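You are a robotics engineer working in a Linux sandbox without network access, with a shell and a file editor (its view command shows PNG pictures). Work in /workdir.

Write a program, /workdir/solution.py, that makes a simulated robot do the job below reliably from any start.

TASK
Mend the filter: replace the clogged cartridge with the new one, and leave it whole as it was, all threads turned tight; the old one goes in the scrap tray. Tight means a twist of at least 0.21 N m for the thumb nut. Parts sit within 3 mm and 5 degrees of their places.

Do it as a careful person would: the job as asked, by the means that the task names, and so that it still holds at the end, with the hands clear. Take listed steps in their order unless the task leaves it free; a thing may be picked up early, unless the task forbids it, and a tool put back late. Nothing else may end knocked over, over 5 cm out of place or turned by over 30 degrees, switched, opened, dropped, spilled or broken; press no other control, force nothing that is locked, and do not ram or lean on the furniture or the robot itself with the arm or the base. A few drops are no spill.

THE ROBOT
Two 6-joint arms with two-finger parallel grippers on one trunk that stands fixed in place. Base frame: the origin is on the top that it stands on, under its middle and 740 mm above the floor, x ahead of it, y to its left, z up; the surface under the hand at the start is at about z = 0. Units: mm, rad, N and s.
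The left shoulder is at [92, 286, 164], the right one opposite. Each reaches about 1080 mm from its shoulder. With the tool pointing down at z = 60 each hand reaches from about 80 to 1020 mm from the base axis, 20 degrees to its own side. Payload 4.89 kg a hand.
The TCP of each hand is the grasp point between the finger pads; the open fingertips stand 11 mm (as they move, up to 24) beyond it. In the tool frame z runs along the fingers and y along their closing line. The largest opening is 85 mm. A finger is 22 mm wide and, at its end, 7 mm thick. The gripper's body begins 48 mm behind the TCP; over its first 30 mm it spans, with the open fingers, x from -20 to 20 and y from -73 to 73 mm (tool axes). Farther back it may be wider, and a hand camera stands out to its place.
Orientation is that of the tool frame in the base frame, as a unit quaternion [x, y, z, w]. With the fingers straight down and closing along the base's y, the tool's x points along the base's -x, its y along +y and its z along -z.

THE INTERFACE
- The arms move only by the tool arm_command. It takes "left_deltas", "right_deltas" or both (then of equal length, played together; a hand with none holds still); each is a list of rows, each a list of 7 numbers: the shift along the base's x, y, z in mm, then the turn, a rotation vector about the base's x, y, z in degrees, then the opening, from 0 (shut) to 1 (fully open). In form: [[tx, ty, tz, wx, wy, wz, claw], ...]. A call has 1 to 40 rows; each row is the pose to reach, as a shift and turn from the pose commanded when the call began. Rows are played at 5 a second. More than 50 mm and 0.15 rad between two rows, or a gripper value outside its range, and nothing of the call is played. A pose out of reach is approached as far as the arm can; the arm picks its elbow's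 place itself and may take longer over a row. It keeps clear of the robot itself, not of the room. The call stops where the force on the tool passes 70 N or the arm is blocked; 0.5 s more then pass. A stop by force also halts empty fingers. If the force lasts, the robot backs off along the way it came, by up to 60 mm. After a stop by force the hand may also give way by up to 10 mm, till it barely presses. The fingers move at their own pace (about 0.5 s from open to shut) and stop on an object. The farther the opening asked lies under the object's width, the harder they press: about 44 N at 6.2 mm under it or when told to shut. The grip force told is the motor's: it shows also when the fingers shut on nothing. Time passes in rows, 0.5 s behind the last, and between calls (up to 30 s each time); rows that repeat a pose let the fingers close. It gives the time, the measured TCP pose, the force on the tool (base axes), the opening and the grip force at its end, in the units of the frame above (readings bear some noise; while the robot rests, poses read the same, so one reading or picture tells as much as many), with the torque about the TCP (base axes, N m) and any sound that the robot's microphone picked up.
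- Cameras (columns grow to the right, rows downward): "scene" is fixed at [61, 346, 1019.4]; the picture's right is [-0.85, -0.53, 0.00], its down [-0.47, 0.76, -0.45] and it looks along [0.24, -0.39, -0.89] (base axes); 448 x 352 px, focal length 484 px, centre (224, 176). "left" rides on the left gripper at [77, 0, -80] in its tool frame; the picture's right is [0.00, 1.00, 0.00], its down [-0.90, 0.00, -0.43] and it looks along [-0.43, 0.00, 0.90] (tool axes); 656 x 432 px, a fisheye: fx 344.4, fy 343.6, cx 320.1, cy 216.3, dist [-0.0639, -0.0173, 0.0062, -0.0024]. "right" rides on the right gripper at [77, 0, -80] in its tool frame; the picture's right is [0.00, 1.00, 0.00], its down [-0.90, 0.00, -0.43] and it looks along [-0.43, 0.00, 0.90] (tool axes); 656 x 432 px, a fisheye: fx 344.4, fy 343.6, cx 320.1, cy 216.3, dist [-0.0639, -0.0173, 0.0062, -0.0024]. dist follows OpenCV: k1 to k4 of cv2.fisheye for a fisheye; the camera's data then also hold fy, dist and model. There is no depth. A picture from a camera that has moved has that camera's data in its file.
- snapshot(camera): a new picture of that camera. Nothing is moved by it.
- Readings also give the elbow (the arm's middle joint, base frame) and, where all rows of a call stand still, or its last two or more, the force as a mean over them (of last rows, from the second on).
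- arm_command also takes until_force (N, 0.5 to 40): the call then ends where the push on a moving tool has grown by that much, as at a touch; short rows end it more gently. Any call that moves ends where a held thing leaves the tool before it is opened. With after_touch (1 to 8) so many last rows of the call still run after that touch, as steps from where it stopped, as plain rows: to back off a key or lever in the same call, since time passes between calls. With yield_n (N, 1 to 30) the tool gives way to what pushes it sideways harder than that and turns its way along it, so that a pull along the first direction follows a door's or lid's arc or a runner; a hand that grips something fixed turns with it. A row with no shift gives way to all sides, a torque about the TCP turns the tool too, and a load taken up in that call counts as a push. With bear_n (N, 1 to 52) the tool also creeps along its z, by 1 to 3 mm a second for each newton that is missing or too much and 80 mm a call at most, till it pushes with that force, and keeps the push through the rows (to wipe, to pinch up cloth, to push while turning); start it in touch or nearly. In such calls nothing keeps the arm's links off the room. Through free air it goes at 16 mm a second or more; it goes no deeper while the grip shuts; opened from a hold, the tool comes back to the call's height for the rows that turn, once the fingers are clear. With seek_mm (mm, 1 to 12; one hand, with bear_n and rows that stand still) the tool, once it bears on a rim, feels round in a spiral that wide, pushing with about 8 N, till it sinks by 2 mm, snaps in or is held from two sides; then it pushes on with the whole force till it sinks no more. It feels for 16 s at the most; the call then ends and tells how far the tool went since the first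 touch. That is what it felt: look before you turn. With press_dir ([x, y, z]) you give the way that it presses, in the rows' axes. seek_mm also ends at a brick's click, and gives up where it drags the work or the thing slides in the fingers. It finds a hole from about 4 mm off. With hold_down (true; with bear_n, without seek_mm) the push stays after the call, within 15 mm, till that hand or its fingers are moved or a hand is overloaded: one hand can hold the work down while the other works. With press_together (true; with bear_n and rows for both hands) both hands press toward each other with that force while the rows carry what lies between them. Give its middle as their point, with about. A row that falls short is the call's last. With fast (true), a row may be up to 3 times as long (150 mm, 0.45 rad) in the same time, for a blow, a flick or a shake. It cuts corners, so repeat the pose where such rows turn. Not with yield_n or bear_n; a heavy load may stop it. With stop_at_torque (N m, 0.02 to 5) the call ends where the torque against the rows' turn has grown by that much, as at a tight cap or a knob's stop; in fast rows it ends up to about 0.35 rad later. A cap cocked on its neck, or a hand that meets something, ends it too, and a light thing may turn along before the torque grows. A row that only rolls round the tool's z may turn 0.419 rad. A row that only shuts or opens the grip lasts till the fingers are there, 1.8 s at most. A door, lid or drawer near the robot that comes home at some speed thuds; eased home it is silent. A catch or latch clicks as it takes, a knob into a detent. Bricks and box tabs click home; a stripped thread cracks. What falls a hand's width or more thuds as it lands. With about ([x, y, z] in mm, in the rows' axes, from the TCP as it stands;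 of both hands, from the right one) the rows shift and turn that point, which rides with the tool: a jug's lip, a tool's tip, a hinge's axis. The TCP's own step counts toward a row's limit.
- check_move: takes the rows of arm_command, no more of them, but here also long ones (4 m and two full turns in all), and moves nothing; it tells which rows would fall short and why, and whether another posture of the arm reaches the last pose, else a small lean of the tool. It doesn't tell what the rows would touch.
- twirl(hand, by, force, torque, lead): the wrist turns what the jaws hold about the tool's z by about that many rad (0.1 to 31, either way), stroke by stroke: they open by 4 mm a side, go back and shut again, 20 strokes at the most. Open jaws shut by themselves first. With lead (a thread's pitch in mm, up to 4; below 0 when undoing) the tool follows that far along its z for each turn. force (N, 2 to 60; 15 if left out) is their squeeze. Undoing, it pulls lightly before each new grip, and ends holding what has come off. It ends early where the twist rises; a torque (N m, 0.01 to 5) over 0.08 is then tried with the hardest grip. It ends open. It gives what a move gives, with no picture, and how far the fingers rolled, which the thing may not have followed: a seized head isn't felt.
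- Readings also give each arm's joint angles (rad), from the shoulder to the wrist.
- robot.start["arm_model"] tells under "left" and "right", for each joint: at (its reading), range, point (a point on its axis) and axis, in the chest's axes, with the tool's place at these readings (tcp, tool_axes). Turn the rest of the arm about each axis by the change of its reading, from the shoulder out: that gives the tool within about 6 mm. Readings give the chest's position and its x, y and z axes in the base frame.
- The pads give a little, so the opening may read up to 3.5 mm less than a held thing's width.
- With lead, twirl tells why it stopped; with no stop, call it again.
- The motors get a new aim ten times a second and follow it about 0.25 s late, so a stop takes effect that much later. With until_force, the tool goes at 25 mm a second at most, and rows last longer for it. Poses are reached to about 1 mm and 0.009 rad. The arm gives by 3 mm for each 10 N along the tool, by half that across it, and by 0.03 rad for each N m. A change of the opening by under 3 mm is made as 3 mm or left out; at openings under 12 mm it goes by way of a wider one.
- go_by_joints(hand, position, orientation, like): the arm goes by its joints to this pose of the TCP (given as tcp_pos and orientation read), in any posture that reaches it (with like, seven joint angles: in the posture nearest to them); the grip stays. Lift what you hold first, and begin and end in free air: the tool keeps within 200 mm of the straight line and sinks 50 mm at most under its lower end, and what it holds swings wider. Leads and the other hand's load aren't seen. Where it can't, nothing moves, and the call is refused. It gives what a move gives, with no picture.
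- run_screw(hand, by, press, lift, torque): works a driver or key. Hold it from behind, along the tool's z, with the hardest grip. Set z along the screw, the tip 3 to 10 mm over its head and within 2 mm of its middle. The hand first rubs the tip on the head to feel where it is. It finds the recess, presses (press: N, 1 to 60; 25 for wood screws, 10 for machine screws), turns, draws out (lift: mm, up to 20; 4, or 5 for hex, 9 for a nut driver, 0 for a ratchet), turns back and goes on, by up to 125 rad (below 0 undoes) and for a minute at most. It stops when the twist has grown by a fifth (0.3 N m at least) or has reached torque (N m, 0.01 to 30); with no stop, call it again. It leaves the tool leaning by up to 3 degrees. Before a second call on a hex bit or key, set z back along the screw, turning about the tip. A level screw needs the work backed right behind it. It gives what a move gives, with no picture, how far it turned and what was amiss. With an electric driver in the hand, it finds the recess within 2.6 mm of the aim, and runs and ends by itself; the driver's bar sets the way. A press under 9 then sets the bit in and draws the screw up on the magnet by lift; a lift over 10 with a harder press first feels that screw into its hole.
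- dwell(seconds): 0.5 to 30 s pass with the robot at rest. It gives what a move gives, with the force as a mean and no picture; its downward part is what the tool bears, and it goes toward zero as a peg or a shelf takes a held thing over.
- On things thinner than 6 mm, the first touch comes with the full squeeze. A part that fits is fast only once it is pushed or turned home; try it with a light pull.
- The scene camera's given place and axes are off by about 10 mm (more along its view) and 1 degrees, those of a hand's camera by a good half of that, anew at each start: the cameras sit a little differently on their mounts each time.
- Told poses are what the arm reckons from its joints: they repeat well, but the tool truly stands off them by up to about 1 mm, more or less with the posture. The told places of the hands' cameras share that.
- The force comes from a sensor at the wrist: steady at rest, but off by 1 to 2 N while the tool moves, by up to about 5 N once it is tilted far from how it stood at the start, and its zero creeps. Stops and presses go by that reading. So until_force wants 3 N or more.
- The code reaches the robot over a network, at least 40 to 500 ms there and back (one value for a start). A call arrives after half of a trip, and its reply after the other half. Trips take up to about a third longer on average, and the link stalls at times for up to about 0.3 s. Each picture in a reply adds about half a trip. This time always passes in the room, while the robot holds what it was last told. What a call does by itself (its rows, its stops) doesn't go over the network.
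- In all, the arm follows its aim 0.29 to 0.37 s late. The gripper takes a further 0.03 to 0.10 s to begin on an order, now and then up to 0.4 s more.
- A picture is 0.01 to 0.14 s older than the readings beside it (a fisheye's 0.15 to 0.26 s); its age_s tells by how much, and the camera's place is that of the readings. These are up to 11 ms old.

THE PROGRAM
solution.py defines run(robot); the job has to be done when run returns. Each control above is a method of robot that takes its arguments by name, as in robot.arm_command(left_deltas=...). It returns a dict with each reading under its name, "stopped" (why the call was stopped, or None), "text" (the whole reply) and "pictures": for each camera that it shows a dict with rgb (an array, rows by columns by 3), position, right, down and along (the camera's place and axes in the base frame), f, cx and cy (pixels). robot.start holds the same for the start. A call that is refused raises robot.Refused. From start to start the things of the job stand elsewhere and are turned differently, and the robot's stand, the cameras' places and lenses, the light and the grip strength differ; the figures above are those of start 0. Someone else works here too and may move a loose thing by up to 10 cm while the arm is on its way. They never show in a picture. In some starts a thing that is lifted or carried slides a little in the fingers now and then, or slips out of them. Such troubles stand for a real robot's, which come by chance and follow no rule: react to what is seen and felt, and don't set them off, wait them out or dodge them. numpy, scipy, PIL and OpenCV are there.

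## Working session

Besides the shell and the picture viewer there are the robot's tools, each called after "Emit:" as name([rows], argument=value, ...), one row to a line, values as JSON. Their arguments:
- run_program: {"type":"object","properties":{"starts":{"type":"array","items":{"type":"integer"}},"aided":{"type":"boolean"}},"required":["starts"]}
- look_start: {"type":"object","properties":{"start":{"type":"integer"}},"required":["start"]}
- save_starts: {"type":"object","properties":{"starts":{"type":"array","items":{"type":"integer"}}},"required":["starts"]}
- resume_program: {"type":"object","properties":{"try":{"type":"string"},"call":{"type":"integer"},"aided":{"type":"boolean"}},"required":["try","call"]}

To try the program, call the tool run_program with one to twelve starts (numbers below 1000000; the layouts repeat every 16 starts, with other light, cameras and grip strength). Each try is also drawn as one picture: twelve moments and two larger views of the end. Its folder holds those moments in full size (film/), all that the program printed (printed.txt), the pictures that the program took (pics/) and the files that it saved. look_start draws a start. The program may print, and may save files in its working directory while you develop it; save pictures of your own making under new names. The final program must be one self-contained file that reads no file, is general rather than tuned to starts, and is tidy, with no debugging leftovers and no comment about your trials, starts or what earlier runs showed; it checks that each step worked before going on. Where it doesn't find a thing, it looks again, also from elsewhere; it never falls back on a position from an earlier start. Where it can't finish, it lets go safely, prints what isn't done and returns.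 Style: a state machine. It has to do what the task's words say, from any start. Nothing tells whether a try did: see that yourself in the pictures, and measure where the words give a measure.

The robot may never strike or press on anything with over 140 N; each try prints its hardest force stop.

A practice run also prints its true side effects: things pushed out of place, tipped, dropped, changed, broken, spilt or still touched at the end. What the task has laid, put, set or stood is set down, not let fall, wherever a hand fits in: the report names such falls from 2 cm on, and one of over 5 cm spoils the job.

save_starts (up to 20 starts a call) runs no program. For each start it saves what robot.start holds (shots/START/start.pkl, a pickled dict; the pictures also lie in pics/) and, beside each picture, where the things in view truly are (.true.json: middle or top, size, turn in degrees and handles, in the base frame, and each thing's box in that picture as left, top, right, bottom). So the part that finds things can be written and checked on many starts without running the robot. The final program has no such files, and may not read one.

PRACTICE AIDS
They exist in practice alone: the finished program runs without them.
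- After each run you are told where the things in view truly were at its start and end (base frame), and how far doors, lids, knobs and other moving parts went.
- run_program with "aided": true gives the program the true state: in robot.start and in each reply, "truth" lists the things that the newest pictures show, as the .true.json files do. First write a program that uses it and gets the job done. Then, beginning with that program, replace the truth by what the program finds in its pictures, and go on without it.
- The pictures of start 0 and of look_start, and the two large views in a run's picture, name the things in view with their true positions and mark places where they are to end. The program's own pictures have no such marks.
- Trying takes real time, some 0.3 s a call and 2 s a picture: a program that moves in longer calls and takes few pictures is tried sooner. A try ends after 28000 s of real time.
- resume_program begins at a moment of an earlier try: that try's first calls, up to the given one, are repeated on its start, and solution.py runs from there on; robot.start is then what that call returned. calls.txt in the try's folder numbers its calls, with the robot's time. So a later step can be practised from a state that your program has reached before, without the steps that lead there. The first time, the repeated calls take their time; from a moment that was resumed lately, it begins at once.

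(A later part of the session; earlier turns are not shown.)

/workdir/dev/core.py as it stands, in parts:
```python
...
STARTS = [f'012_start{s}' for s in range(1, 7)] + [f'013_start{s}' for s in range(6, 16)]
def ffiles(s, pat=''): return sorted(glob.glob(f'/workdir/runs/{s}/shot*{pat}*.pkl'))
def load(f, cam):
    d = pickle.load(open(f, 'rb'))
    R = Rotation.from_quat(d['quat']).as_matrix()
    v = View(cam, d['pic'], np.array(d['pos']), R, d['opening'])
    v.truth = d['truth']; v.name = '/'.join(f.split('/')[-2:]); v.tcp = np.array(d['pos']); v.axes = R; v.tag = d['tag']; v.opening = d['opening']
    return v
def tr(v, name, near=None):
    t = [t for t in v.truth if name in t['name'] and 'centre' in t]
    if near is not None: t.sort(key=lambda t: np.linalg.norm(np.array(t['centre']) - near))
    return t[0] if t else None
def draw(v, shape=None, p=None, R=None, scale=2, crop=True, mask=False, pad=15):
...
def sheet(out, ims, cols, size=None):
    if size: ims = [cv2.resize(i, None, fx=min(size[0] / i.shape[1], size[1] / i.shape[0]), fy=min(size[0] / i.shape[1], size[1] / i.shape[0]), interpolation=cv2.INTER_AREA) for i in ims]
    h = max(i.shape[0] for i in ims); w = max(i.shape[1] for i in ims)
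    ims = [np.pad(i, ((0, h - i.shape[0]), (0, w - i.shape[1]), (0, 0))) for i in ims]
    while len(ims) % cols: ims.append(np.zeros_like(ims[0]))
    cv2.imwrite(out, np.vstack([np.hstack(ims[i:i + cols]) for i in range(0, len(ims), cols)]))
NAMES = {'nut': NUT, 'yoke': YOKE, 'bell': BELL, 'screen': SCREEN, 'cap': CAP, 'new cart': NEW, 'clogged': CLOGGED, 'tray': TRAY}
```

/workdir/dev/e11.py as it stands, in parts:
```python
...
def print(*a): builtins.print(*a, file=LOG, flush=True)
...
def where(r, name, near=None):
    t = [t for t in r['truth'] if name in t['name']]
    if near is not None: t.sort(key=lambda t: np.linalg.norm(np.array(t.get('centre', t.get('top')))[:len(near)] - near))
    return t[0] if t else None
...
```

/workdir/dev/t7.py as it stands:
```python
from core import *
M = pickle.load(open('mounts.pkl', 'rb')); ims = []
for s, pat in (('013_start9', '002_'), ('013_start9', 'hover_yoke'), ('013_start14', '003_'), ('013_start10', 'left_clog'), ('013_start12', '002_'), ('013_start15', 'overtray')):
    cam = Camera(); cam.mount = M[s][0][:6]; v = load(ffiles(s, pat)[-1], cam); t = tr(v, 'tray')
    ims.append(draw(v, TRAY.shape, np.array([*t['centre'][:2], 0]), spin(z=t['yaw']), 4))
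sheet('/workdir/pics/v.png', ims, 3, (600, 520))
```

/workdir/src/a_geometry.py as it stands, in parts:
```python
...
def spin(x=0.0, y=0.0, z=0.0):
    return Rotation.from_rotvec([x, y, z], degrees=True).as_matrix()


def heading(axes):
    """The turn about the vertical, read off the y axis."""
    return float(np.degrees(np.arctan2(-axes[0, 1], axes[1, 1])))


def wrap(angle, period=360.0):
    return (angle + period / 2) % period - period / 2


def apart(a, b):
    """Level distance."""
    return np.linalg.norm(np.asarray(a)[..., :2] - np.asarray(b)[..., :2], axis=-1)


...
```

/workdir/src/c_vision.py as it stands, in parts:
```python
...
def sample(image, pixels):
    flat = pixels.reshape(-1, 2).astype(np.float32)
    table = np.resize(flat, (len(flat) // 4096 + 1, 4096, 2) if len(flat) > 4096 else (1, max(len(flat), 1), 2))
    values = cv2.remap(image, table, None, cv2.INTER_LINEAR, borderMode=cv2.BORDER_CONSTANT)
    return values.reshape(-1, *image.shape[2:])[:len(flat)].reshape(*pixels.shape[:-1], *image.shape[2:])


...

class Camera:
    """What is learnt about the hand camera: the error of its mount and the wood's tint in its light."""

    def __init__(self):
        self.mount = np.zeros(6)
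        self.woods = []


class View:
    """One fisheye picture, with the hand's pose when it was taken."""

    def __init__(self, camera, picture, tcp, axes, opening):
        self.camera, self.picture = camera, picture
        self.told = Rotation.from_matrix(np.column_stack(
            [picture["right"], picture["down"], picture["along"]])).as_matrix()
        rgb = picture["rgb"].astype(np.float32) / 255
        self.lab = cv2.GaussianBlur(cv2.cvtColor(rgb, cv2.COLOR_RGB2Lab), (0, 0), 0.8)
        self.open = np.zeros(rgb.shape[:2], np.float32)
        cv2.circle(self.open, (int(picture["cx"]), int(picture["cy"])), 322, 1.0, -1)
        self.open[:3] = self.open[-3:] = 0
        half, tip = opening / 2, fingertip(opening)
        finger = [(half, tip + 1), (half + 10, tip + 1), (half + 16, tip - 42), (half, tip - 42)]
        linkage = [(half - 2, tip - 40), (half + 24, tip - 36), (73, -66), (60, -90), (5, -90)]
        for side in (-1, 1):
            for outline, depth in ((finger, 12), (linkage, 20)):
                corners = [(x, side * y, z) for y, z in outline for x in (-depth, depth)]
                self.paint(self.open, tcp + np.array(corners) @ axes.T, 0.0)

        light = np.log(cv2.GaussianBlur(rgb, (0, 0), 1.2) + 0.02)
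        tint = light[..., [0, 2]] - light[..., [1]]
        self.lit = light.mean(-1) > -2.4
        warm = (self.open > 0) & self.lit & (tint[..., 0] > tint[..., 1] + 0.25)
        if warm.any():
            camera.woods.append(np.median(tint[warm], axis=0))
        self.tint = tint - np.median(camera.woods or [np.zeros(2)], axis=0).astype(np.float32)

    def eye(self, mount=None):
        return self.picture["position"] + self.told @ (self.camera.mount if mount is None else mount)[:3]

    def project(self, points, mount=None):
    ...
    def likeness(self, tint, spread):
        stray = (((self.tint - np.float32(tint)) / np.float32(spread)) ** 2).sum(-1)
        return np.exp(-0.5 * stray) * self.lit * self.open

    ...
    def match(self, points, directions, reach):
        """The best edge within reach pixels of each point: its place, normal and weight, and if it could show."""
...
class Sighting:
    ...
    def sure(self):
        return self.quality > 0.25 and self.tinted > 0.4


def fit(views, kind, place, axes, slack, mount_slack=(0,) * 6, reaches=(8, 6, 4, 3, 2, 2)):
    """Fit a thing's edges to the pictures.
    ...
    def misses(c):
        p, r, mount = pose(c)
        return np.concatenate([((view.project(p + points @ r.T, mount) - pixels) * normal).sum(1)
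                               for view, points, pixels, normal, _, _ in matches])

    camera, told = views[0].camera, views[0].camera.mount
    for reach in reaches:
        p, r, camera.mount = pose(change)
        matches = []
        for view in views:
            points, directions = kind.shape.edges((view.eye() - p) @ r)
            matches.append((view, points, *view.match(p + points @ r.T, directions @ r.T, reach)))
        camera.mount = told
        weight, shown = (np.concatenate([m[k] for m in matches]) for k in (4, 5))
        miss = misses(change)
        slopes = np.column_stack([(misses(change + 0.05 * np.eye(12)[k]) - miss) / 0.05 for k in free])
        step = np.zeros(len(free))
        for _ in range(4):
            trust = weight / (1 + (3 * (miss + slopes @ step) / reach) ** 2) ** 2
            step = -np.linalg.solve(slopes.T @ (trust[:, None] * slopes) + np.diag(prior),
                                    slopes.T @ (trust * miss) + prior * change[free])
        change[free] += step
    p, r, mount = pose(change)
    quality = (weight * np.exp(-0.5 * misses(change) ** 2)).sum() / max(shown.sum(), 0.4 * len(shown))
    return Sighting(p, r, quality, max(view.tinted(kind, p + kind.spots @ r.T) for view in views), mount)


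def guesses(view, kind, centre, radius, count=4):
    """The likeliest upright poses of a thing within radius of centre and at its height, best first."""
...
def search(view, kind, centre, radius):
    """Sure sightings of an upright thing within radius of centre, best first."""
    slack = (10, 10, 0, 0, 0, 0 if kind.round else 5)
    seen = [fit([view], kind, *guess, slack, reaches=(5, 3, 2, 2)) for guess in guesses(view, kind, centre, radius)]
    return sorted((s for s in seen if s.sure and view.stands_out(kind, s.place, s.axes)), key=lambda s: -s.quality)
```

```bash
cd /workdir/src && python3 - <<'E'
s=open('c_vision.py').read()
s=s.replace("for view, points, pixels, normal, _, _ in matches])","for view, points, pixels, normal, *_ in matches])")
s=s.replace("matches.append((view, points, *view.match(p + points @ r.T, directions @ r.T, reach)))","matches.append((view, points, *view.match(p + points @ r.T, directions @ r.T, reach), directions))")
s=s.replace("weight, shown = (np.concatenate([m[k] for m in matches]) for k in (4, 5))","weight, shown, directions = (np.concatenate([m[k] for m in matches]) for k in (4, 5, 6))")
s=s.replace("""    quality = (weight * np.exp(-0.5 * misses(change) ** 2)).sum() / max(shown.sum(), 0.4 * len(shown))
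""","""    ways = np.column_stack([directions[:, 0] ** 2, 1 - directions[:, 0] ** 2])
    met = (weight * np.exp(-0.5 * misses(change) ** 2)) @ ways / np.maximum(shown @ ways, 0.4 * ways.sum(0))
    quality = float(np.sqrt(met.prod()))
""")
s=s.replace("self.quality > 0.25 and self.tinted > 0.4","self.quality > 0.36 and self.tinted > 0.5")
open('c_vision.py','w').write(s)
E
cd ../dev && cat > t10.py <<'E'
from core import *
M = pickle.load(open('mounts.pkl', 'rb')); res = {}; ims = []
for s in STARTS[7:]:
    cam = Camera(); cam.mount = M[s][0][:6]; off = M[s][1] - [*tr(load(ffiles(s, 'calib')[0], cam), 'bell')['centre'][:2], 0]
    for f in ffiles(s):
        if not any(k in f for k in ('hover', 'left', 'held', 'gripped')): continue
        v = load(f, cam); what, name = v.tag.split('_'); k = NAMES[name]; t = tr(v, name, v.tcp)
        if t['tilt'] > 1: continue
        R = spin(z=heading(v.axes))
        if what in ('held', 'gripped'):
            p = v.tcp - k.grip * UP
            x = fit([v], k, p, R, (3, .5, 3, 0, 2, 0))
            e = (x.place - p) @ R; tilt = np.degrees((R.T @ x.axes)[0, 2])
            te = (np.array(t['centre']) - UP * t['size'][2] / 2 - p) @ R
            res.setdefault((name, 'hand'), []).append((*e, tilt, *(e - te), x.quality, x.tinted))
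            if what == 'gripped': base = (e, tilt, x)
            elif name != 'nut' or int(v.name.split('shot')[1][:3]) > 12: res.setdefault((name, 'diff'), []).append((*(e - base[0]), tilt - base[1], 0, 0, 0, x.quality, x.tinted))
            if x.quality < .36 and len(ims) < 8: ims.append(draw(v, k.shape, x.place, x.axes, 3))
        else:
            z = t['foot_top_z'][0]; p = np.array([*t['centre'][:2], z]) + off
            x = fit([v], k, p + [2, -2, 0], R, (6, 6, 0, 0, 0, 0 if k.round else 3))
            y = fit([v], k, x.place, x.axes, (3, 3, 4, 3, 3, 0 if k.round else 3), reaches=(4, 3, 2, 2))
            res.setdefault((name, 'table' if z < 10 else 'seat'), []).append((*((x.place - p) @ R), 0, y.place[2] - z, np.degrees(np.arccos(y.axes[2, 2])), 0, x.quality, x.tinted))
for key, r in sorted(res.items()):
    r = np.array(r); print(f'{key[0]:8} {key[1]:5} {len(r):3}', 'med', np.median(r[:, :7], 0).round(1), 'sd', r[:, :7].std(0).round(1), 'q', np.percentile(r[:, 7], [0, 50]).round(2), 'tint', np.percentile(r[:, 8], [0, 50]).round(2))
if ims: sheet('/workdir/pics/v.png', ims, 4, (400, 500))
E
python3 t10.py
```

```text
bell     diff   16 med [ 0.1  0.2 -0.2  0.   0.   0.   0. ] sd [0.8 0.4 1.  0.3 0.  0.  0. ] q [0.46 0.53] tint [0.66 0.75]
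bell     hand   32 med [-0.4 -0.   0.8  0.1 -0.1  0.   1.1] sd [1.  0.5 0.8 0.2 0.6 0.5 0.7] q [0.46 0.52] tint [0.66 0.76]
bell     seat   16 med [-0.3 -0.   0.   0.   0.5  0.2  0. ] sd [0.3 0.2 0.  0.  0.3 0.1 0. ] q [0.58 0.64] tint [0.67 0.74]
bell     table  16 med [ 0.4 -0.1  0.   0.  -0.2  0.1  0. ] sd [0.3 0.3 0.  0.  0.2 0.1 0. ] q [0.6  0.63] tint [0.71 0.83]
cap      diff   16 med [-0.2  0.1  0.  -0.   0.   0.   0. ] sd [0.4 0.2 0.3 0.2 0.  0.  0. ] q [0.41 0.47] tint [0.42 0.54]
cap      hand   32 med [-0.5 -0.1  0.9 -0.2 -0.4 -0.2  0.8] sd [0.7 0.3 0.6 0.2 0.6 0.3 0.5] q [0.41 0.49] tint [0.36 0.57]
cap      seat   16 med [ 0.1 -0.1  0.   0.   0.2  0.8  0. ] sd [0.2 0.2 0.  0.  0.6 0.3 0. ] q [0.61 0.65] tint [0.91 0.96]
cap      table  14 med [ 0.2 -0.3  0.   0.  -0.1  0.5  0. ] sd [0.3 0.4 0.  0.  0.2 0.2 0. ] q [0.64 0.71] tint [0.92 0.97]
clogged  diff    8 med [ 0.5  0.1 -0.   0.   0.   0.   0. ] sd [0.8 0.3 0.6 0.5 0.  0.  0. ] q [0.51 0.58] tint [0.01 0.17]
clogged  hand   17 med [ 0.7 -0.   0.6 -1.9  0.8 -0.1  0.8] sd [0.8 0.4 0.6 0.7 0.6 0.4 0.8] q [0.41 0.51] tint [0.01 0.35]
clogged  seat    9 med [-0.2 -0.3  0.   0.  -0.2  0.5  0. ] sd [0.2 0.1 0.  0.  0.4 0.2 0. ] q [0.47 0.52] tint [0.77 0.87]
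clogged  table   8 med [ 0.4  0.1  0.   0.  -0.6  0.4  0. ] sd [0.4 0.1 0.  0.  0.2 0.2 0. ] q [0.58 0.7 ] tint [0.32 0.73]
new cart diff    8 med [-0.5 -0.2  0.2  0.2  0.   0.   0. ] sd [0.7 0.3 0.8 1.  0.  0.  0. ] q [0.62 0.73] tint [0.94 0.98]
new cart hand   16 med [ 0.4 -0.1  1.  -1.6  0.4 -0.2  1.1] sd [0.8 0.4 0.8 0.8 0.6 0.4 0.7] q [0.48 0.66] tint [0.94 0.98]
new cart seat    8 med [0.1 0.  0.  0.  0.  0.4 0. ] sd [0.3 0.3 0.  0.  0.3 0.1 0. ] q [0.7  0.73] tint [0.98 0.99]
new cart table   8 med [ 0.3  0.2  0.   0.  -0.1  0.4  0. ] sd [0.4 0.3 0.  0.  0.4 0.3 0. ] q [0.65 0.71] tint [0.97 0.99]
nut      diff   14 med [ 0.1  0.   0.1 -0.1  0.   0.   0. ] sd [0.4 0.1 0.5 0.3 0.  0.  0. ] q [0.47 0.7 ] tint [0.53 0.8 ]
nut      hand   46 med [ 0.2 -0.   0.2 -0.   0.2 -0.1  0.2] sd [0.5 0.4 0.6 0.2 0.6 0.5 0.6] q [0.39 0.65] tint [0.46 0.86]
nut      table  32 med [ 0.1  0.1  0.   0.  -0.2  0.5  0. ] sd [0.3 0.4 0.  0.  0.3 0.2 0. ] q [0.56 0.75] tint [0.84 0.98]
screen   diff   16 med [ 0.7  0.  -0.3 -0.2  0.   0.   0. ] sd [0.9 0.4 1.  0.4 0.  0.  0. ] q [0.34 0.51] tint [0.48 0.59]
screen   hand   32 med [ 0.2 -0.1  0.7 -0.   0.2 -0.1  0.6] sd [0.9 0.4 0.8 0.3 0.9 0.5 0.6] q [0.34 0.52] tint [0.32 0.58]
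screen   seat   16 med [-0.1 -0.1  0.   0.   0.7  0.6  0. ] sd [0.3 0.3 0.  0.  0.6 0.2 0. ] q [0.57 0.65] tint [0.9  0.98]
screen   table  16 med [ 0.   0.1  0.   0.  -0.2  0.4  0. ] sd [0.3 0.3 0.  0.  0.4 0.1 0. ] q [0.49 0.59] tint [0.94 0.98]
yoke     diff   13 med [ 0.2 -0.  -0.1  0.   0.   0.   0. ] sd [0.9 0.  1.1 0.2 0.  0.  0. ] q [0.02 0.05] tint [0.2  0.23]
yoke     hand   28 med [ 0.1 -0.  -0.   0.  -0.2 -0.1  0.2] sd [0.5 0.  0.7 0.1 0.6 0.4 0.8] q [0.02 0.06] tint [0.2  0.23]
yoke     seat   16 med [-1.8 -2.1  0.   0.   0.4  0.2  0. ] sd [0.7 1.2 0.  0.  0.6 0.1 0. ] q [0.04 0.07] tint [0.14 0.14]
yoke     table  14 med [-1.8 -2.4  0.   0.  -0.   0.1  0. ] sd [0.6 1.8 0.  0.  0.2 0.2 0. ] q [0.03 0.04] tint [0.14 0.21]
```

```bash
cd /workdir/src && python3 - <<'E'
s=open('c_vision.py').read()
s=s.replace('''    def __init__(self):
        self.mount = np.zeros(6)
        self.woods = []
''','''    def __init__(self, picture, tcp, axes):
        self.to_tcp = (tcp - picture["position"]) @ told_axes(picture)
        self.to_tool = told_axes(picture).T @ axes
        self.mount = np.zeros(6)
        self.woods = []
''')
s=s.replace('''class Camera:''','''def told_axes(picture):
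    return Rotation.from_matrix(np.column_stack([picture[k] for k in ("right", "down", "along")])).as_matrix()


class Camera:''')
s=s.replace('''    def __init__(self, camera, picture, tcp, axes, opening):
        self.camera, self.picture = camera, picture
        self.told = Rotation.from_matrix(np.column_stack(
            [picture["right"], picture["down"], picture["along"]])).as_matrix()
''','''    def __init__(self, camera, picture, opening):
        self.camera, self.picture, self.told = camera, picture, told_axes(picture)
        self.tcp, self.axes = picture["position"] + self.told @ camera.to_tcp, self.told @ camera.to_tool
''')
s=s.replace("tcp + np.array(corners) @ axes.T","self.tcp + np.array(corners) @ self.axes.T")
open('c_vision.py','w').write(s)
s=open('../dev/core.py').read()
s=s.replace("View(cam, d['pic'], np.array(d['pos']), R, d['opening'])","View(cam, d['pic'], d['opening'])").replace("v.tcp = np.array(d['pos']); v.axes = R; ","v.pos = np.array(d['pos']); ")
s+='''
def camera(s):
    st = pickle.load(open(f'/workdir/shots/{int(s.split("start")[1]) % 16}/start.pkl', 'rb'))
    return Camera(st['pictures']['left'], np.array(st['left_tcp_pos']), Rotation.from_quat(st['left_orientation']).as_matrix())
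'''
open('../dev/core.py','w').write(s)
E
cd ../dev && sed -i 's/cam = Camera()/cam = camera(s)/' t6.py t7.py t9.py t10.py && sed -i 's/R = spin(z=heading(v.axes))/R = spin(z=heading(v.axes) + (0 if k.round else 90))/; s/(3, .5, 3, 0, 2, 0))/(3, .5, 3, 0, 2, 0) if k.round else (.5, 3, 3, 2, 0, .5))/' t10.py && python3 t10.py | grep -E "diff|hand|yoke"; python3 - <<'E'
from core import *
for s in STARTS[:6]: c=camera(s); print(c.to_tcp.round(2), Rotation.from_matrix(c.to_tool).as_rotvec(degrees=True).round(2))
s='013_start9'; c=camera(s)
print(np.array([ (lambda v: v.tcp-v.pos)(load(f,c)) for f in ffiles(s)]).std(0))
E
```

```text
bell     diff   16 med [ 0.2  0.1 -0.2  0.1  0.   0.   0. ] sd [0.6 0.2 0.9 0.3 0.  0.  0. ] q [0.45 0.52] tint [0.66 0.74]
bell     hand   32 med [-0.3  0.1  0.9  0.1 -0.  -0.1  1.2] sd [0.9 0.6 0.7 0.2 0.7 0.5 0.7] q [0.45 0.52] tint [0.66 0.76]
cap      diff   16 med [-0.   0.   0.1 -0.   0.   0.   0. ] sd [0.2 0.1 0.2 0.2 0.  0.  0. ] q [0.4  0.47] tint [0.42 0.54]
cap      hand   32 med [-0.6 -0.1  1.  -0.2 -0.6 -0.2  0.8] sd [0.6 0.3 0.5 0.2 0.7 0.3 0.5] q [0.4  0.47] tint [0.36 0.57]
clogged  diff    8 med [ 0.3  0.  -0.1 -0.   0.   0.   0. ] sd [0.6 0.2 0.9 0.8 0.  0.  0. ] q [0.49 0.58] tint [0.01 0.16]
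clogged  hand   17 med [ 0.8 -0.1  0.5 -1.6  0.9 -0.1  0.8] sd [0.6 0.4 0.7 0.7 0.6 0.4 0.9] q [0.37 0.5 ] tint [0.01 0.35]
new cart diff    8 med [-0.4  0.   0.2  0.1  0.   0.   0. ] sd [0.4 0.1 0.8 0.9 0.  0.  0. ] q [0.61 0.65] tint [0.94 0.98]
new cart hand   16 med [ 0.4 -0.1  0.9 -1.4  0.6 -0.2  1.1] sd [0.7 0.4 0.8 0.7 0.6 0.5 0.7] q [0.49 0.64] tint [0.94 0.98]
nut      diff   14 med [-0.   0.   0.1 -0.1  0.   0.   0. ] sd [0.1 0.1 0.2 0.3 0.  0.  0. ] q [0.58 0.66] tint [0.54 0.8 ]
nut      hand   46 med [ 0.1  0.1  0.1 -0.   0.3 -0.2  0.2] sd [0.5 0.4 0.5 0.2 0.6 0.5 0.6] q [0.38 0.65] tint [0.46 0.86]
screen   diff   16 med [ 0.5  0.  -0.2 -0.2  0.   0.   0. ] sd [0.8 0.3 1.  0.3 0.  0.  0. ] q [0.32 0.51] tint [0.48 0.59]
screen   hand   32 med [ 0.4  0.2  0.6 -0.1  0.2 -0.1  0.6] sd [0.8 0.5 0.8 0.3 0.9 0.4 0.6] q [0.32 0.52] tint [0.32 0.56]
yoke     diff   13 med [-0.  -0.  -0.1  0.   0.   0.   0. ] sd [0.  0.3 0.3 0.  0.  0.  0. ] q [0.76 0.84] tint [0.84 0.92]
yoke     hand   28 med [ 0.2 -0.3 -0.2  0.  -0.3  0.1  0.1] sd [0.7 0.5 0.3 0.  0.7 0.7 0.3] q [0.65 0.81] tint [0.81 0.91]
yoke     seat   16 med [0.  0.2 0.  0.  0.5 0.5 0. ] sd [0.3 0.3 0.  0.  0.4 0.3 0. ] q [0.79 0.84] tint [0.9  0.93]
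yoke     table  14 med [-0.2 -0.4  0.   0.   0.3  0.2  0. ] sd [0.1 0.3 0.  0.  0.3 0.1 0. ] q [0.87 0.9 ] tint [0.88 0.92]
[  0.4   34.28 105.17] [ 20.05  20.09 -88.48]
[ -0.92  35.   105.38] [ 20.02  20.02 -88.36]
[  0.28  35.8  105.32] [ 19.97  19.86 -88.43]
[ -0.34  34.16 105.07] [ 19.97  20.06 -88.34]
[  0.86  35.26 105.29] [ 19.9   20.04 -88.45]
[ -0.03  35.62 105.76] [ 20.09  20.05 -88.38]
[0.37226283 0.34150247 0.16478258]
```

```bash
cd /workdir/dev && python3 - <<'E'
from core import *
for s in ('013_start9','013_start10','012_start1'):
    c=camera(s); print(s,'start',c.to_tcp.round(2))
    st=pickle.load(open(f'/workdir/shots/{s.split("start")[1]}/start.pkl','rb')); R=Rotation.from_quat(st['left_orientation']).as_matrix()
    print('   start', ((st['pictures']['left']['position']-np.array(st['left_tcp_pos']))@R).round(1), st['pictures']['left']['age_s'])
    for f in ffiles(s)[:14]:
        d=pickle.load(open(f,'rb')); R=Rotation.from_quat(d['quat']).as_matrix()
        print('  ',f[-22:],round(heading(R)),((d['pic']['position']-d['pos'])@R).round(1), (d['pic']['position']-d['pos']-R@[77,0,-80]).round(1))
E
```

```text
013_start9 start [  0.61  35.13 105.1 ]
   start [ 76.8  -0.6 -79.9] 0.214
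   rt9/shot000_survey.pkl 0 [ 76.9  -0.5 -80. ] [ 0.1 -0.5 -0. ]
   rt9/shot001_survey.pkl 0 [ 76.6  -0.5 -80.5] [ 0.4 -0.5  0.5]
   rt9/shot002_survey.pkl 0 [ 77.1  -0.7 -80.2] [-0.1 -0.7  0.2]
   art9/shot003_calib.pkl -180 [ 77.    0.8 -80. ] [-0.  -0.8  0. ]
   art9/shot004_calib.pkl -90 [ 76.1   0.2 -79.9] [ 0.2 -0.9 -0.1]
   art9/shot005_calib.pkl 90 [ 77.6   0.1 -79.9] [-0.1 -0.6 -0.1]
   art9/shot006_calib.pkl 0 [ 77.2  -0.5 -79.9] [-0.2 -0.5 -0.1]
   9/shot007_held_nut.pkl 0 [ 76.9  -0.6 -79.6] [ 0.1 -0.6 -0.4]
   9/shot008_left_nut.pkl 0 [ 77.1  -0.8 -80. ] [-0.1 -0.8  0. ]
   9/shot009_held_nut.pkl 0 [ 76.7  -0.6 -80.1] [ 0.3 -0.6  0.1]
   9/shot010_left_nut.pkl 0 [ 76.7  -0.7 -80.1] [ 0.3 -0.7  0.1]
   shot011_hover_yoke.pkl 90 [ 77.7   0.1 -79.9] [-0.1 -0.7 -0.1]
   ot012_gripped_yoke.pkl 90 [ 77.6   0.3 -80. ] [-0.3 -0.6 -0. ]
   /shot013_held_yoke.pkl 90 [ 77.7   0.3 -80. ] [-0.3 -0.7 -0. ]
013_start10 start [ -0.23  34.7  105.26]
   start [ 76.5   0.2 -80.2] 0.244
   t10/shot000_survey.pkl 0 [ 76.1   0.2 -80.3] [0.9 0.2 0.3]
   t10/shot001_survey.pkl 0 [ 76.2   0.4 -80.1] [0.8 0.4 0.1]
   t10/shot002_survey.pkl 0 [ 76.3   0.1 -80.1] [0.7 0.1 0.1]
   rt10/shot003_calib.pkl -180 [ 77.6  -0.2 -80. ] [0.6 0.2 0. ]
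   rt10/shot004_calib.pkl -90 [ 77.1   0.6 -80.2] [0.6 0.1 0.2]
   rt10/shot005_calib.pkl 90 [ 76.5  -0.6 -80.1] [0.6 0.5 0.1]
   rt10/shot006_calib.pkl 0 [ 76.2  -0.1 -80.2] [ 0.8 -0.1  0.2]
   0/shot007_held_nut.pkl 0 [ 76.2   0.3 -79.9] [ 0.8  0.3 -0.1]
   0/shot008_left_nut.pkl 0 [ 76.3   0.2 -79.9] [ 0.7  0.2 -0.1]
   0/shot009_held_nut.pkl 0 [ 76.6   0.4 -80. ] [0.4 0.4 0. ]
   0/shot010_left_nut.pkl 0 [ 76.3   0.6 -80.3] [0.7 0.6 0.3]
   shot011_hover_yoke.pkl 90 [ 76.6  -0.5 -79.8] [ 0.5  0.4 -0.2]
   ot012_gripped_yoke.pkl 90 [ 76.5  -0.6 -80.1] [0.6 0.5 0.1]
   /shot013_held_yoke.pkl 90 [ 76.8  -0.8 -79.9] [ 0.8  0.2 -0.1]
012_start1 start [  0.4   34.28 105.17]
   start [ 76.3  -0.2 -80.1] 0.218
   rt1/shot000_survey.pkl 0 [ 75.8  -0.3 -80.2] [ 1.2 -0.3  0.2]
   rt1/shot001_survey.pkl 0 [ 76.5  -0.3 -79.9] [ 0.5 -0.3 -0.1]
   rt1/shot002_survey.pkl 0 [ 76.   -0.1 -80.2] [ 1.  -0.1  0.2]
   rt1/shot003_survey.pkl 0 [ 76.4  -0.2 -80.2] [ 0.6 -0.2  0.2]
   art1/shot004_calib.pkl 0 [ 76.6  -0.6 -79.9] [ 0.4 -0.6 -0.1]
   art1/shot005_calib.pkl 90 [ 77.3  -0.2 -79.9] [ 0.2 -0.3 -0.1]
   art1/shot006_calib.pkl -90 [ 76.4   0.3 -79.8] [ 0.3 -0.6 -0.2]
   art1/shot007_calib.pkl 180 [ 77.3   0.5 -79.8] [ 0.3 -0.5 -0.2]
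   art1/shot008_calib.pkl 0 [ 76.4  -0.5 -80.1] [ 0.6 -0.5  0.1]
   art1/shot009_hover.pkl 0 [ 76.4  -0.4 -80.1] [ 0.6 -0.4  0.1]
   tart1/shot010_held.pkl 0 [ 76.2  -0.5 -80.1] [ 0.8 -0.5  0.1]
   tart1/shot011_held.pkl 45 [ 76.8  -0.8 -80.1] [ 0.7 -0.4  0.1]
   art1/shot012_hover.pkl 0 [ 76.4  -0.4 -79.9] [ 0.6 -0.4 -0.1]
   tart1/shot013_held.pkl 0 [ 76.3  -0.4 -80. ] [ 0.7 -0.4  0. ]
```

```bash
cd /workdir/src && python3 - <<'E'
s=open('c_vision.py').read()
s=s.replace('''    def __init__(self, camera, picture, opening):
        self.camera, self.picture, self.told = camera, picture, told_axes(picture)
        self.tcp, self.axes = picture["position"] + self.told @ camera.to_tcp, self.told @ camera.to_tool
''','''    def __init__(self, camera, picture, tcp, opening):
        self.camera, self.picture, self.told = camera, picture, told_axes(picture)
        self.tcp, self.axes = tcp, self.told @ camera.to_tool
''')
s=s.replace('''        return self.picture["position"] + self.told @ (self.camera.mount if mount is None else mount)[:3]
''','''        mount = self.camera.mount if mount is None else mount
        return self.tcp + self.told @ (mount[:3] - self.camera.to_tcp)
''')
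open('c_vision.py','w').write(s)
s=open('../dev/core.py').read()
s=s.replace("View(cam, d['pic'], d['opening'])","View(cam, d['pic'], np.array(d['pos']), d['opening'])").replace('int(s.split("start")[1]) % 16','int(s.split("start")[1])')
open('../dev/core.py','w').write(s)
E
cd ../dev && cat > t11.py <<'E'
from core import *
M = {}
for s in STARTS:
    cam = camera(s); sv = [load(f, cam) for f in ffiles(s, 'survey')]; cv = [load(f, cam) for f in ffiles(s, 'calib')]
    t = time.time()
    seen = [fit([v], FILTER, *g, (15, 15, 0, 0, 0, 5), (6, 6, 10, .7, .7, .7), reaches=(12, 10, 8, 6, 4, 3, 2)) for v in sv for g in guesses(v, FILTER, np.array([320, 100, 0.]), 400, 1)]
    x = max(seen, key=lambda s: s.quality); cam.mount = x.mount
    x = fit(sv, FILTER, x.place, x.axes, (15, 15, 0, 0, 0, 5), (6, 6, 10, .7, .7, .7), reaches=(16, 12, 8, 6, 4, 3, 2)); cam.mount = x.mount
    y = fit(sv + cv, FILTER, x.place, x.axes, (15, 15, 0, 0, 0, 5), (6, 6, 10, .7, .7, .7), reaches=(16, 12, 8, 6, 4, 3, 2, 2)); cam.mount = y.mount
    each = [fit([v], FILTER, y.place, y.axes, (3, 3, 0, 0, 0, 1), reaches=(3, 2, 2)) for v in cv]
    print(s, round(time.time() - t, 1), x.place[:2].round(1), round(x.quality, 2), '|', y.place[:2].round(2), round(heading(y.axes), 2), round(y.quality, 2), y.mount.round(1), 'each', np.array([e.place[:2] - y.place[:2] for e in each]).round(1).tolist())
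    M[s] = (y.mount, y.place, y.axes)
pickle.dump(M, open('mounts.pkl', 'wb'))
E
python3 t11.py; python3 t10.py
```

```text
012_start1 2.0 [314.2  98.7] 0.71 | [310.88  95.13] 0.01 0.7 [-2.7 -4.1  7.7  0.3  0.2  0.2] each [[-0.0, 0.3], [0.1, -0.1], [-0.0, 0.1], [-0.2, -0.1], [0.0, 0.0]]
012_start2 2.0 [315.2  92.9] 0.71 | [310.05  94.89] 0.0 0.71 [ 0.9 -3.  -5.1 -0.4 -0.2  0. ] each [[-0.0, 0.4], [0.0, -0.1], [0.0, 0.2], [-0.1, -0.0], [-0.2, 0.0]]
012_start3 2.0 [309.8  90.9] 0.74 | [309.82  95.64] 0.15 0.72 [  4.7   1.4 -10.9  -0.4  -0.1  -0.6] each [[0.0, 0.2], [0.0, -0.0], [-0.0, 0.1], [-0.0, -0.1], [0.1, -0.0]]
012_start4 2.0 [313.4  96.1] 0.67 | [309.97  95.08] 0.02 0.67 [-1.4 -2.4 -4.3  0.1  0.1 -0.4] each [[-0.3, 0.2], [0.0, -0.2], [0.1, 0.2], [-0.1, -0.0], [0.1, -0.3]]
012_start5 2.0 [301.4  90.3] 0.67 | [303.41  89.35] 0.04 0.51 [-2.3  1.9 -1.9 -0.9  0.7 -0.1] each [[0.1, 0.2], [-0.3, -0.1], [0.0, -0.1], [0.2, 0.1], [-0.2, 0.0]]
012_start6 1.9 [316.7  91.4] 0.76 | [310.27  95.06] 0.02 0.74 [ 3.4 -5.6 -3.4  0.   0.  -0.2] each [[-0.1, 0.1], [-0.1, -0.1], [-0.1, 0.3], [-0.0, -0.0], [0.0, -0.1]]
013_start6 1.5 [316.5  91.4] 0.75 | [310.42  94.97] -0.03 0.74 [ 3.5 -5.7 -3.5  0.  -0.  -0.2] each [[-0.1, 0.0], [-0.0, 0.2], [-0.0, -0.2], [0.0, -0.1]]
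013_start7 1.5 [310.5  97.4] 0.75 | [310.18  95.5 ] 0.07 0.75 [-2.5 -0.2 -0.1 -0.2  0.5 -0.3] each [[-0.1, -0.0], [0.1, 0.1], [0.1, -0.0], [-0.1, -0.0]]
013_start8 1.4 [312.2  90.8] 0.72 | [309.88  95.15] 0.07 0.7 [ 4.3 -0.3 -8.1  0.1 -0.2  0.2] each [[-0.1, 0.0], [0.1, -0.0], [0.1, -0.0], [0.0, 0.1]]
013_start9 1.5 [307.9  96.5] 0.71 | [310.1   94.84] 0.03 0.71 [-2.1  3.4 -7.6 -0.4  0.3 -0.3] each [[-0.0, -0.0], [-0.0, 0.4], [-0.1, -0.2], [0.0, -0.1]]
013_start10 1.4 [312.1 105.1] 0.74 | [310.32 103.23] 0.16 0.53 [-1.8 -0.2 -9.3 -0.2  0.4 -0.6] each [[0.0, -0.3], [-0.4, -0.3], [-0.0, 0.0], [0.0, 0.0]]
013_start11 1.5 [311.3  93.2] 0.73 | [309.69  94.57] -0.04 0.7 [ 1.5 -0.3 -1.   0.2  0.5  0.3] each [[0.0, -0.1], [-0.1, 0.1], [0.0, -0.0], [-0.0, 0.3]]
013_start12 1.4 [312.7  90.5] 0.72 | [310.2   94.96] -0.04 0.7 [ 4.7 -1.6 -2.9  0.2 -0.1  0.1] each [[-0.1, -0.1], [-0.0, 0.1], [0.1, -0.1], [-0.0, 0.1]]
013_start13 1.4 [319.   97.4] 0.76 | [318.52  98.53] 0.06 0.53 [-0.  -3.5 15.7 -0.   0.   0. ] each [[0.2, -0.2], [0.6, 0.0], [0.6, 0.2], [-0.1, -0.0]]
013_start14 1.5 [308.5 149.7] 0.67 | [310.14 144.99] 0.02 0.66 [-4.4  2.5 -4.6 -0.3 -0.1 -0.6] each [[-0.1, 0.2], [0.1, 0.0], [0.0, -0.3], [-0.0, 0.1]]
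013_start15 1.5 [309.8 145.5] 0.73 | [310.05 144.88] -0.06 0.73 [-0.9  0.5  3.7  0.3 -0.2  0.5] each [[-0.1, 0.0], [-0.0, 0.1], [-0.0, -0.2], [-0.0, 0.1]]
bell     diff   16 med [ 0.1 -0.  -0.2  0.   0.   0.   0. ] sd [0.5 0.2 0.8 0.3 0.  0.  0. ] q [0.09 0.51] tint [0.65 0.73]
bell     hand   32 med [-0.4 -0.   1.   0.1 -0.2 -0.   1.2] sd [0.8 0.2 0.9 0.2 0.6 0.4 0.9] q [0.09 0.5 ] tint [0.64 0.74]
bell     seat   16 med [-0.2  0.1  0.   0.   0.8  0.3  0. ] sd [1.8 0.7 0.  0.  0.4 0.2 0. ] q [0.13 0.63] tint [0.67 0.74]
bell     table  16 med [ 0.5 -0.1  0.   0.  -0.1  0.1  0. ] sd [0.4 0.3 0.  0.  0.3 0.1 0. ] q [0.6  0.63] tint [0.71 0.83]
cap      diff   16 med [-0.  -0.   0.  -0.1  0.   0.   0. ] sd [0.2 0.1 0.2 0.2 0.  0.  0. ] q [0.06 0.47] tint [0.34 0.55]
cap      hand   32 med [-0.4 -0.   0.6 -0.3 -0.4 -0.1  0.6] sd [0.5 0.1 0.6 0.2 0.5 0.2 0.6] q [0.06 0.48] tint [0.34 0.56]
cap      seat   16 med [ 0.1 -0.2  0.   0.   0.1  0.7  0. ] sd [0.4 0.9 0.  0.  0.6 0.4 0. ] q [0.16 0.64] tint [0.7  0.95]
cap      table  14 med [ 0.3 -0.1  0.   0.   0.1  0.5  0. ] sd [0.3 0.3 0.  0.  0.2 0.2 0. ] q [0.64 0.71] tint [0.92 0.97]
clogged  diff    8 med [ 0.3 -0.   0.1  0.3  0.   0.   0. ] sd [0.6 0.  0.5 0.6 0.  0.  0. ] q [0.08 0.58] tint [0.05 0.16]
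clogged  hand   17 med [ 0.4 -0.   0.6 -1.7  0.7 -0.1  0.8] sd [0.4 0.1 0.7 0.9 0.5 0.3 0.6] q [0.08 0.49] tint [0.05 0.35]
clogged  seat    9 med [-0.3 -0.2  0.   0.   0.   0.6  0. ] sd [1.  1.2 0.  0.  0.4 0.2 0. ] q [0.09 0.5 ] tint [0.58 0.85]
clogged  table   8 med [ 0.3  0.   0.   0.  -0.4  0.4  0. ] sd [0.3 0.2 0.  0.  0.2 0.2 0. ] q [0.58 0.7 ] tint [0.32 0.73]
new cart diff    8 med [-0.6  0.   0.5  0.2  0.   0.   0. ] sd [0.4 0.1 1.  1.  0.  0.  0. ] q [0.11 0.66] tint [0.94 0.98]
new cart hand   16 med [ 0.4 -0.   0.2 -0.4  0.2 -0.1  0.2] sd [0.5 0.1 0.8 0.8 0.6 0.2 0.8] q [0.09 0.62] tint [0.94 0.98]
new cart seat    8 med [0.1 0.3 0.  0.  0.1 0.4 0. ] sd [1.6 0.8 0.  0.  0.3 0.1 0. ] q [0.12 0.73] tint [0.95 0.99]
new cart table   8 med [0.2 0.  0.  0.  0.1 0.4 0. ] sd [0.4 0.3 0.  0.  0.4 0.2 0. ] q [0.65 0.72] tint [0.97 0.99]
nut      diff   14 med [-0.2 -0.   0.3 -0.   0.   0.   0. ] sd [0.4 0.1 0.3 0.2 0.  0.  0. ] q [0.08 0.7 ] tint [0.34 0.8 ]
nut      hand   46 med [-0.1 -0.   0.3 -0.  -0.1 -0.   0.5] sd [0.4 0.1 0.4 0.1 0.6 0.3 0.8] q [0.05 0.66] tint [0.3  0.86]
nut      table  32 med [ 0.1 -0.2  0.   0.  -0.2  0.5  0. ] sd [0.3 0.4 0.  0.  0.3 0.2 0. ] q [0.56 0.75] tint [0.84 0.98]
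screen   diff   16 med [ 0.6  0.  -0.2 -0.2  0.   0.   0. ] sd [0.8 0.1 0.5 0.4 0.  0.  0. ] q [0.11 0.5 ] tint [0.48 0.54]
screen   hand   32 med [ 0.  -0.   0.7 -0.  -0.1 -0.1  0.5] sd [0.7 0.1 0.5 0.3 0.7 0.3 0.5] q [0.1 0.5] tint [0.27 0.54]
screen   seat   16 med [-0.2 -0.   0.   0.   0.8  0.6  0. ] sd [1.8 1.2 0.  0.  0.6 0.2 0. ] q [0.15 0.65] tint [0.73 0.97]
screen   table  16 med [-0.1  0.   0.   0.  -0.2  0.4  0. ] sd [0.3 0.4 0.  0.  0.4 0.1 0. ] q [0.49 0.59] tint [0.94 0.98]
yoke     diff   13 med [ 0. -0.  0. -0.  0.  0.  0.] sd [0.1 0.3 0.3 0.  0.  0.  0. ] q [0.12 0.81] tint [0.46 0.9 ]
yoke     hand   28 med [-0.1  0.   0.  -0.  -0.3  0.2  0.3] sd [0.1 0.3 0.3 0.  0.4 0.4 0.3] q [0.12 0.77] tint [0.46 0.9 ]
yoke     seat   16 med [-0.1  0.2  0.   0.   0.5  0.4  0. ] sd [0.7 0.9 0.  0.  0.4 0.3 0. ] q [0.07 0.83] tint [0.47 0.92]
yoke     table  14 med [-0.2 -0.1  0.   0.   0.5  0.2  0. ] sd [1.  1.2 0.  0.  0.3 0.1 0. ] q [0.1 0.9] tint [0.45 0.92]
```

```bash
cd /workdir/src && cat >> c_vision.py <<'E'
def spot_filter(view, centre, radius):
    """Where the whole filter seems to stand in one picture; its height takes up the mount's error."""
    seen = [fit([view], FILTER, *guess, (15, 15, 15, 1, 1, 5), reaches=(12, 10, 8, 6, 4, 3, 2))
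            for guess in guesses(view, FILTER, centre, radius, count=2)]
    return max((s for s in seen if s.sure and s.quality > 0.5), key=lambda s: s.quality, default=None)


def gauge_filter(far, near, rough):
    """The filter's pose and the camera's mount, from pictures taken from all four sides."""
    seen = [spot_filter(view, rough.place * [1, 1, 0], 45) for view in near]
    if not all(seen):
        return None
    yokes = np.array([s.place + s.axes @ (185 * UP) for s in seen])
    centre = yokes.mean(0) * [1, 1, 0]
    errors = [(yoke - centre - 185 * UP) @ view.told for yoke, view in zip(yokes, near)]
    near[0].camera.mount = near[0].camera.mount - np.append(np.mean(errors, axis=0), [0, 0, 0])
    whole = fit(far + near, FILTER, centre, spin(z=wrap(heading(seen[0].axes), 180)), (3, 3, 0, 0, 0, 3),
                (4, 4, 4, 1, 1, 1), reaches=(8, 6, 4, 3, 3, 2, 2))
    return whole if whole.quality > 0.55 else None


E
cat > d_table.py <<'E'
# ---------------------------------------------------------------------------- room on the table

class Table:
    """A map of how high things stand. What hasn't been seen to be empty counts as tall."""
    CELL = 4.0
    TALL = 270.0
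    X, Y = np.arange(-40, 760, CELL), np.arange(-480, 640, CELL)

    def __init__(self):
        self.cells = np.stack(np.meshgrid(self.X, self.Y, [0.0], indexing="ij"), -1)[:, :, 0]
        self.ground = np.full(self.cells.shape[:2], self.TALL, np.float32)

    def index(self, points):
        i = np.round((points[..., :2] - self.cells[0, 0, :2]) / self.CELL).astype(int)
        return tuple(np.moveaxis(np.clip(i, 0, np.subtract(self.ground.shape, 1)), -1, 0))

    def carve(self, view):
        """The space in front of bare wood is empty."""
        wood = (view.likeness((0, 0), (0.05, 0.09)) > 0.25).astype(np.uint8)
        wood = cv2.erode(cv2.medianBlur(wood, 7), np.ones((3, 3), np.uint8)).astype(np.float32)
        for z in np.arange(0, self.TALL, 15):
            high = self.ground > z
            empty = sample(wood, view.project(self.cells[high] + z * UP)) > 0.99
            self.ground[high] = np.where(empty, z, self.ground[high])

    def grown(self, heights, margin):
        size = 2 * int(round(margin / self.CELL)) + 1
        return cv2.dilate(heights, cv2.getStructuringElement(cv2.MORPH_ELLIPSE, (size, size)))

    def stamp(self, points):
        heights = np.zeros_like(self.ground)
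        np.maximum.at(heights, self.index(points), points[:, 2])
        return cv2.morphologyEx(heights, cv2.MORPH_CLOSE, np.ones((3, 3), np.uint8))

    def explain(self, points):
        """Take a known thing and its blind spots out of the ground map."""
        self.ground[self.grown(self.stamp(points), 20) > 0] = 0

    def heights(self, points):
        return np.maximum(self.ground, self.stamp(points))


E
cd ../dev && cat > t12.py <<'E'
from core import *
M = {}; ims = []
for s in STARTS:
    cam = camera(s); sv = [load(f, cam) for f in ffiles(s, 'survey')]; cv = [load(f, cam) for f in ffiles(s, 'calib')][-4:]
    t = time.time()
    seen = [spot_filter(v, np.array([320, 100, 0.]), 400) for v in sv]
    x = max(filter(None, seen), key=lambda s: s.quality)
    y = gauge_filter([v for v, k in zip(sv, seen) if k], cv, x); cam.mount = y.mount
    t1 = time.time() - t
    T = Table()
    for v in sv + cv: T.carve(v)
    print(s, round(t1, 1), round(time.time() - t - t1, 1), [k and round(k.quality, 2) for k in seen], x.place.round(1), '|', y.place[:2].round(2), round(heading(y.axes), 2), round(y.quality, 2), y.mount.round(1))
    M[s] = (y.mount, y.place, y.axes)
    pts = [y.place + FRAME.cloud @ y.axes.T]
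    for name in ('new cart', 'tray'):
        k = NAMES[name]; z = max((q for v in sv for q in search(v, k, np.array([320, 50, 0.]), 400)), key=lambda q: q.quality * q.tinted); pts.append(z.place + k.shape.cloud @ z.axes.T)
        e = apart(z.place, [tr(u, name) for u in sv if tr(u, name)][0]['centre'])
        if e > 5: print('   WRONG', name, e)
    for p in pts: T.explain(p)
    im = cv2.applyColorMap((T.ground / 270 * 255).astype(np.uint8), cv2.COLORMAP_JET); im[T.ground == 0] = 255; im[T.stamp(np.vstack(pts)) > 0] = (90, 90, 90)
    im = cv2.resize(im[::-1, ::-1], None, fx=1.6, fy=1.6, interpolation=cv2.INTER_NEAREST); cv2.putText(im, s, (3, 14), 0, .5, (255, 255, 255), 1); ims.append(im)
pickle.dump(M, open('mounts.pkl', 'wb'))
sheet('/workdir/pics/v.png', ims, 4)
E
python3 t12.py
```

```text
012_start1 3.0 0.2 [0.76, 0.73, 0.77, 0.77] [312.7  94.8   9.8] | [310.88  95.08] 0.01 0.7 [-2.7 -4.1  7.7  0.3  0.2  0.2]
012_start2 2.9 0.2 [0.78, 0.73, 0.75, 0.76] [312.2  96.6  -4.4] | [310.05  94.83] 0.02 0.72 [ 0.9 -3.1 -5.1 -0.4 -0.2  0. ]
012_start3 2.7 0.2 [0.76, 0.78, 0.74, 0.76] [309.1  92.7 -11.2] | [309.82  95.62] 0.16 0.72 [  4.7   1.5 -11.   -0.4  -0.1  -0.6]
012_start4 2.8 0.2 [0.72, 0.7, 0.7, 0.71] [313.5  97.7  -2.8] | [310.01  95.03] 0.02 0.68 [-1.4 -2.6 -4.5  0.   0.1 -0.4]
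   WRONG tray 225.40941201498532
012_start5 2.9 0.2 [0.71, 0.65, 0.66, 0.7] [293.8  87.5  -1.3] | [309.31  95.09] 0.04 0.65 [ 3.9  7.5  0.7 -0.9  0.6 -0.1]
012_start6 2.9 0.2 [0.78, 0.8, 0.76, 0.77] [316.9  92.   -1. ] | [310.28  95.04] 0.03 0.74 [ 3.4 -5.7 -3.5  0.   0.  -0.2]
013_start6 2.4 0.1 [0.78, 0.77, 0.76] [316.5  93.7  -1.4] | [310.42  94.97] -0.03 0.74 [ 3.5 -5.7 -3.5  0.  -0.  -0.2]
013_start7 2.4 0.2 [0.77, 0.76, 0.76] [307.1  96.1   0.8] | [310.18  95.5 ] 0.07 0.75 [-2.5 -0.2 -0.1 -0.2  0.5 -0.3]
013_start8 2.4 0.2 [0.75, 0.73, 0.73] [315.   92.3  -8. ] | [309.88  95.15] 0.07 0.7 [ 4.3 -0.3 -8.1  0.1 -0.2  0.2]
013_start9 2.3 0.2 [0.78, 0.75, 0.79] [309.4  94.2  -7.8] | [310.1   94.84] 0.03 0.71 [-2.1  3.4 -7.6 -0.4  0.3 -0.3]
013_start10 2.3 0.2 [0.78, 0.73, 0.77] [310.4 104.6  -7.8] | [310.41  95.6 ] 0.14 0.73 [-9.5 -0.2 -9.  -0.2  0.5 -0.5]
013_start11 2.4 0.2 [0.73, 0.73, 0.74] [312.1  87.4  -1.9] | [309.69  94.57] -0.04 0.7 [ 1.5 -0.3 -1.   0.2  0.5  0.3]
013_start12 2.6 0.2 [0.75, 0.71, 0.73] [314.8  92.3  -2.2] | [310.2   94.96] -0.04 0.7 [ 4.7 -1.6 -2.9  0.2 -0.1  0.1]
013_start13 2.5 0.2 [0.77, 0.76, 0.77] [314.7  98.8  15.9] | [309.8   95.11] 0.03 0.74 [ -3.3 -11.2  12.1   0.    0.    0. ]
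013_start14 2.4 0.1 [0.69, 0.66, 0.69] [306.3 152.8  -6. ] | [310.14 144.98] 0.02 0.66 [-4.4  2.6 -4.6 -0.3 -0.1 -0.6]
013_start15 2.5 0.2 [0.75, 0.75, 0.75] [311.7 145.6   3.3] | [310.05 144.88] -0.05 0.73 [-0.9  0.5  3.7  0.3 -0.2  0.5]
```

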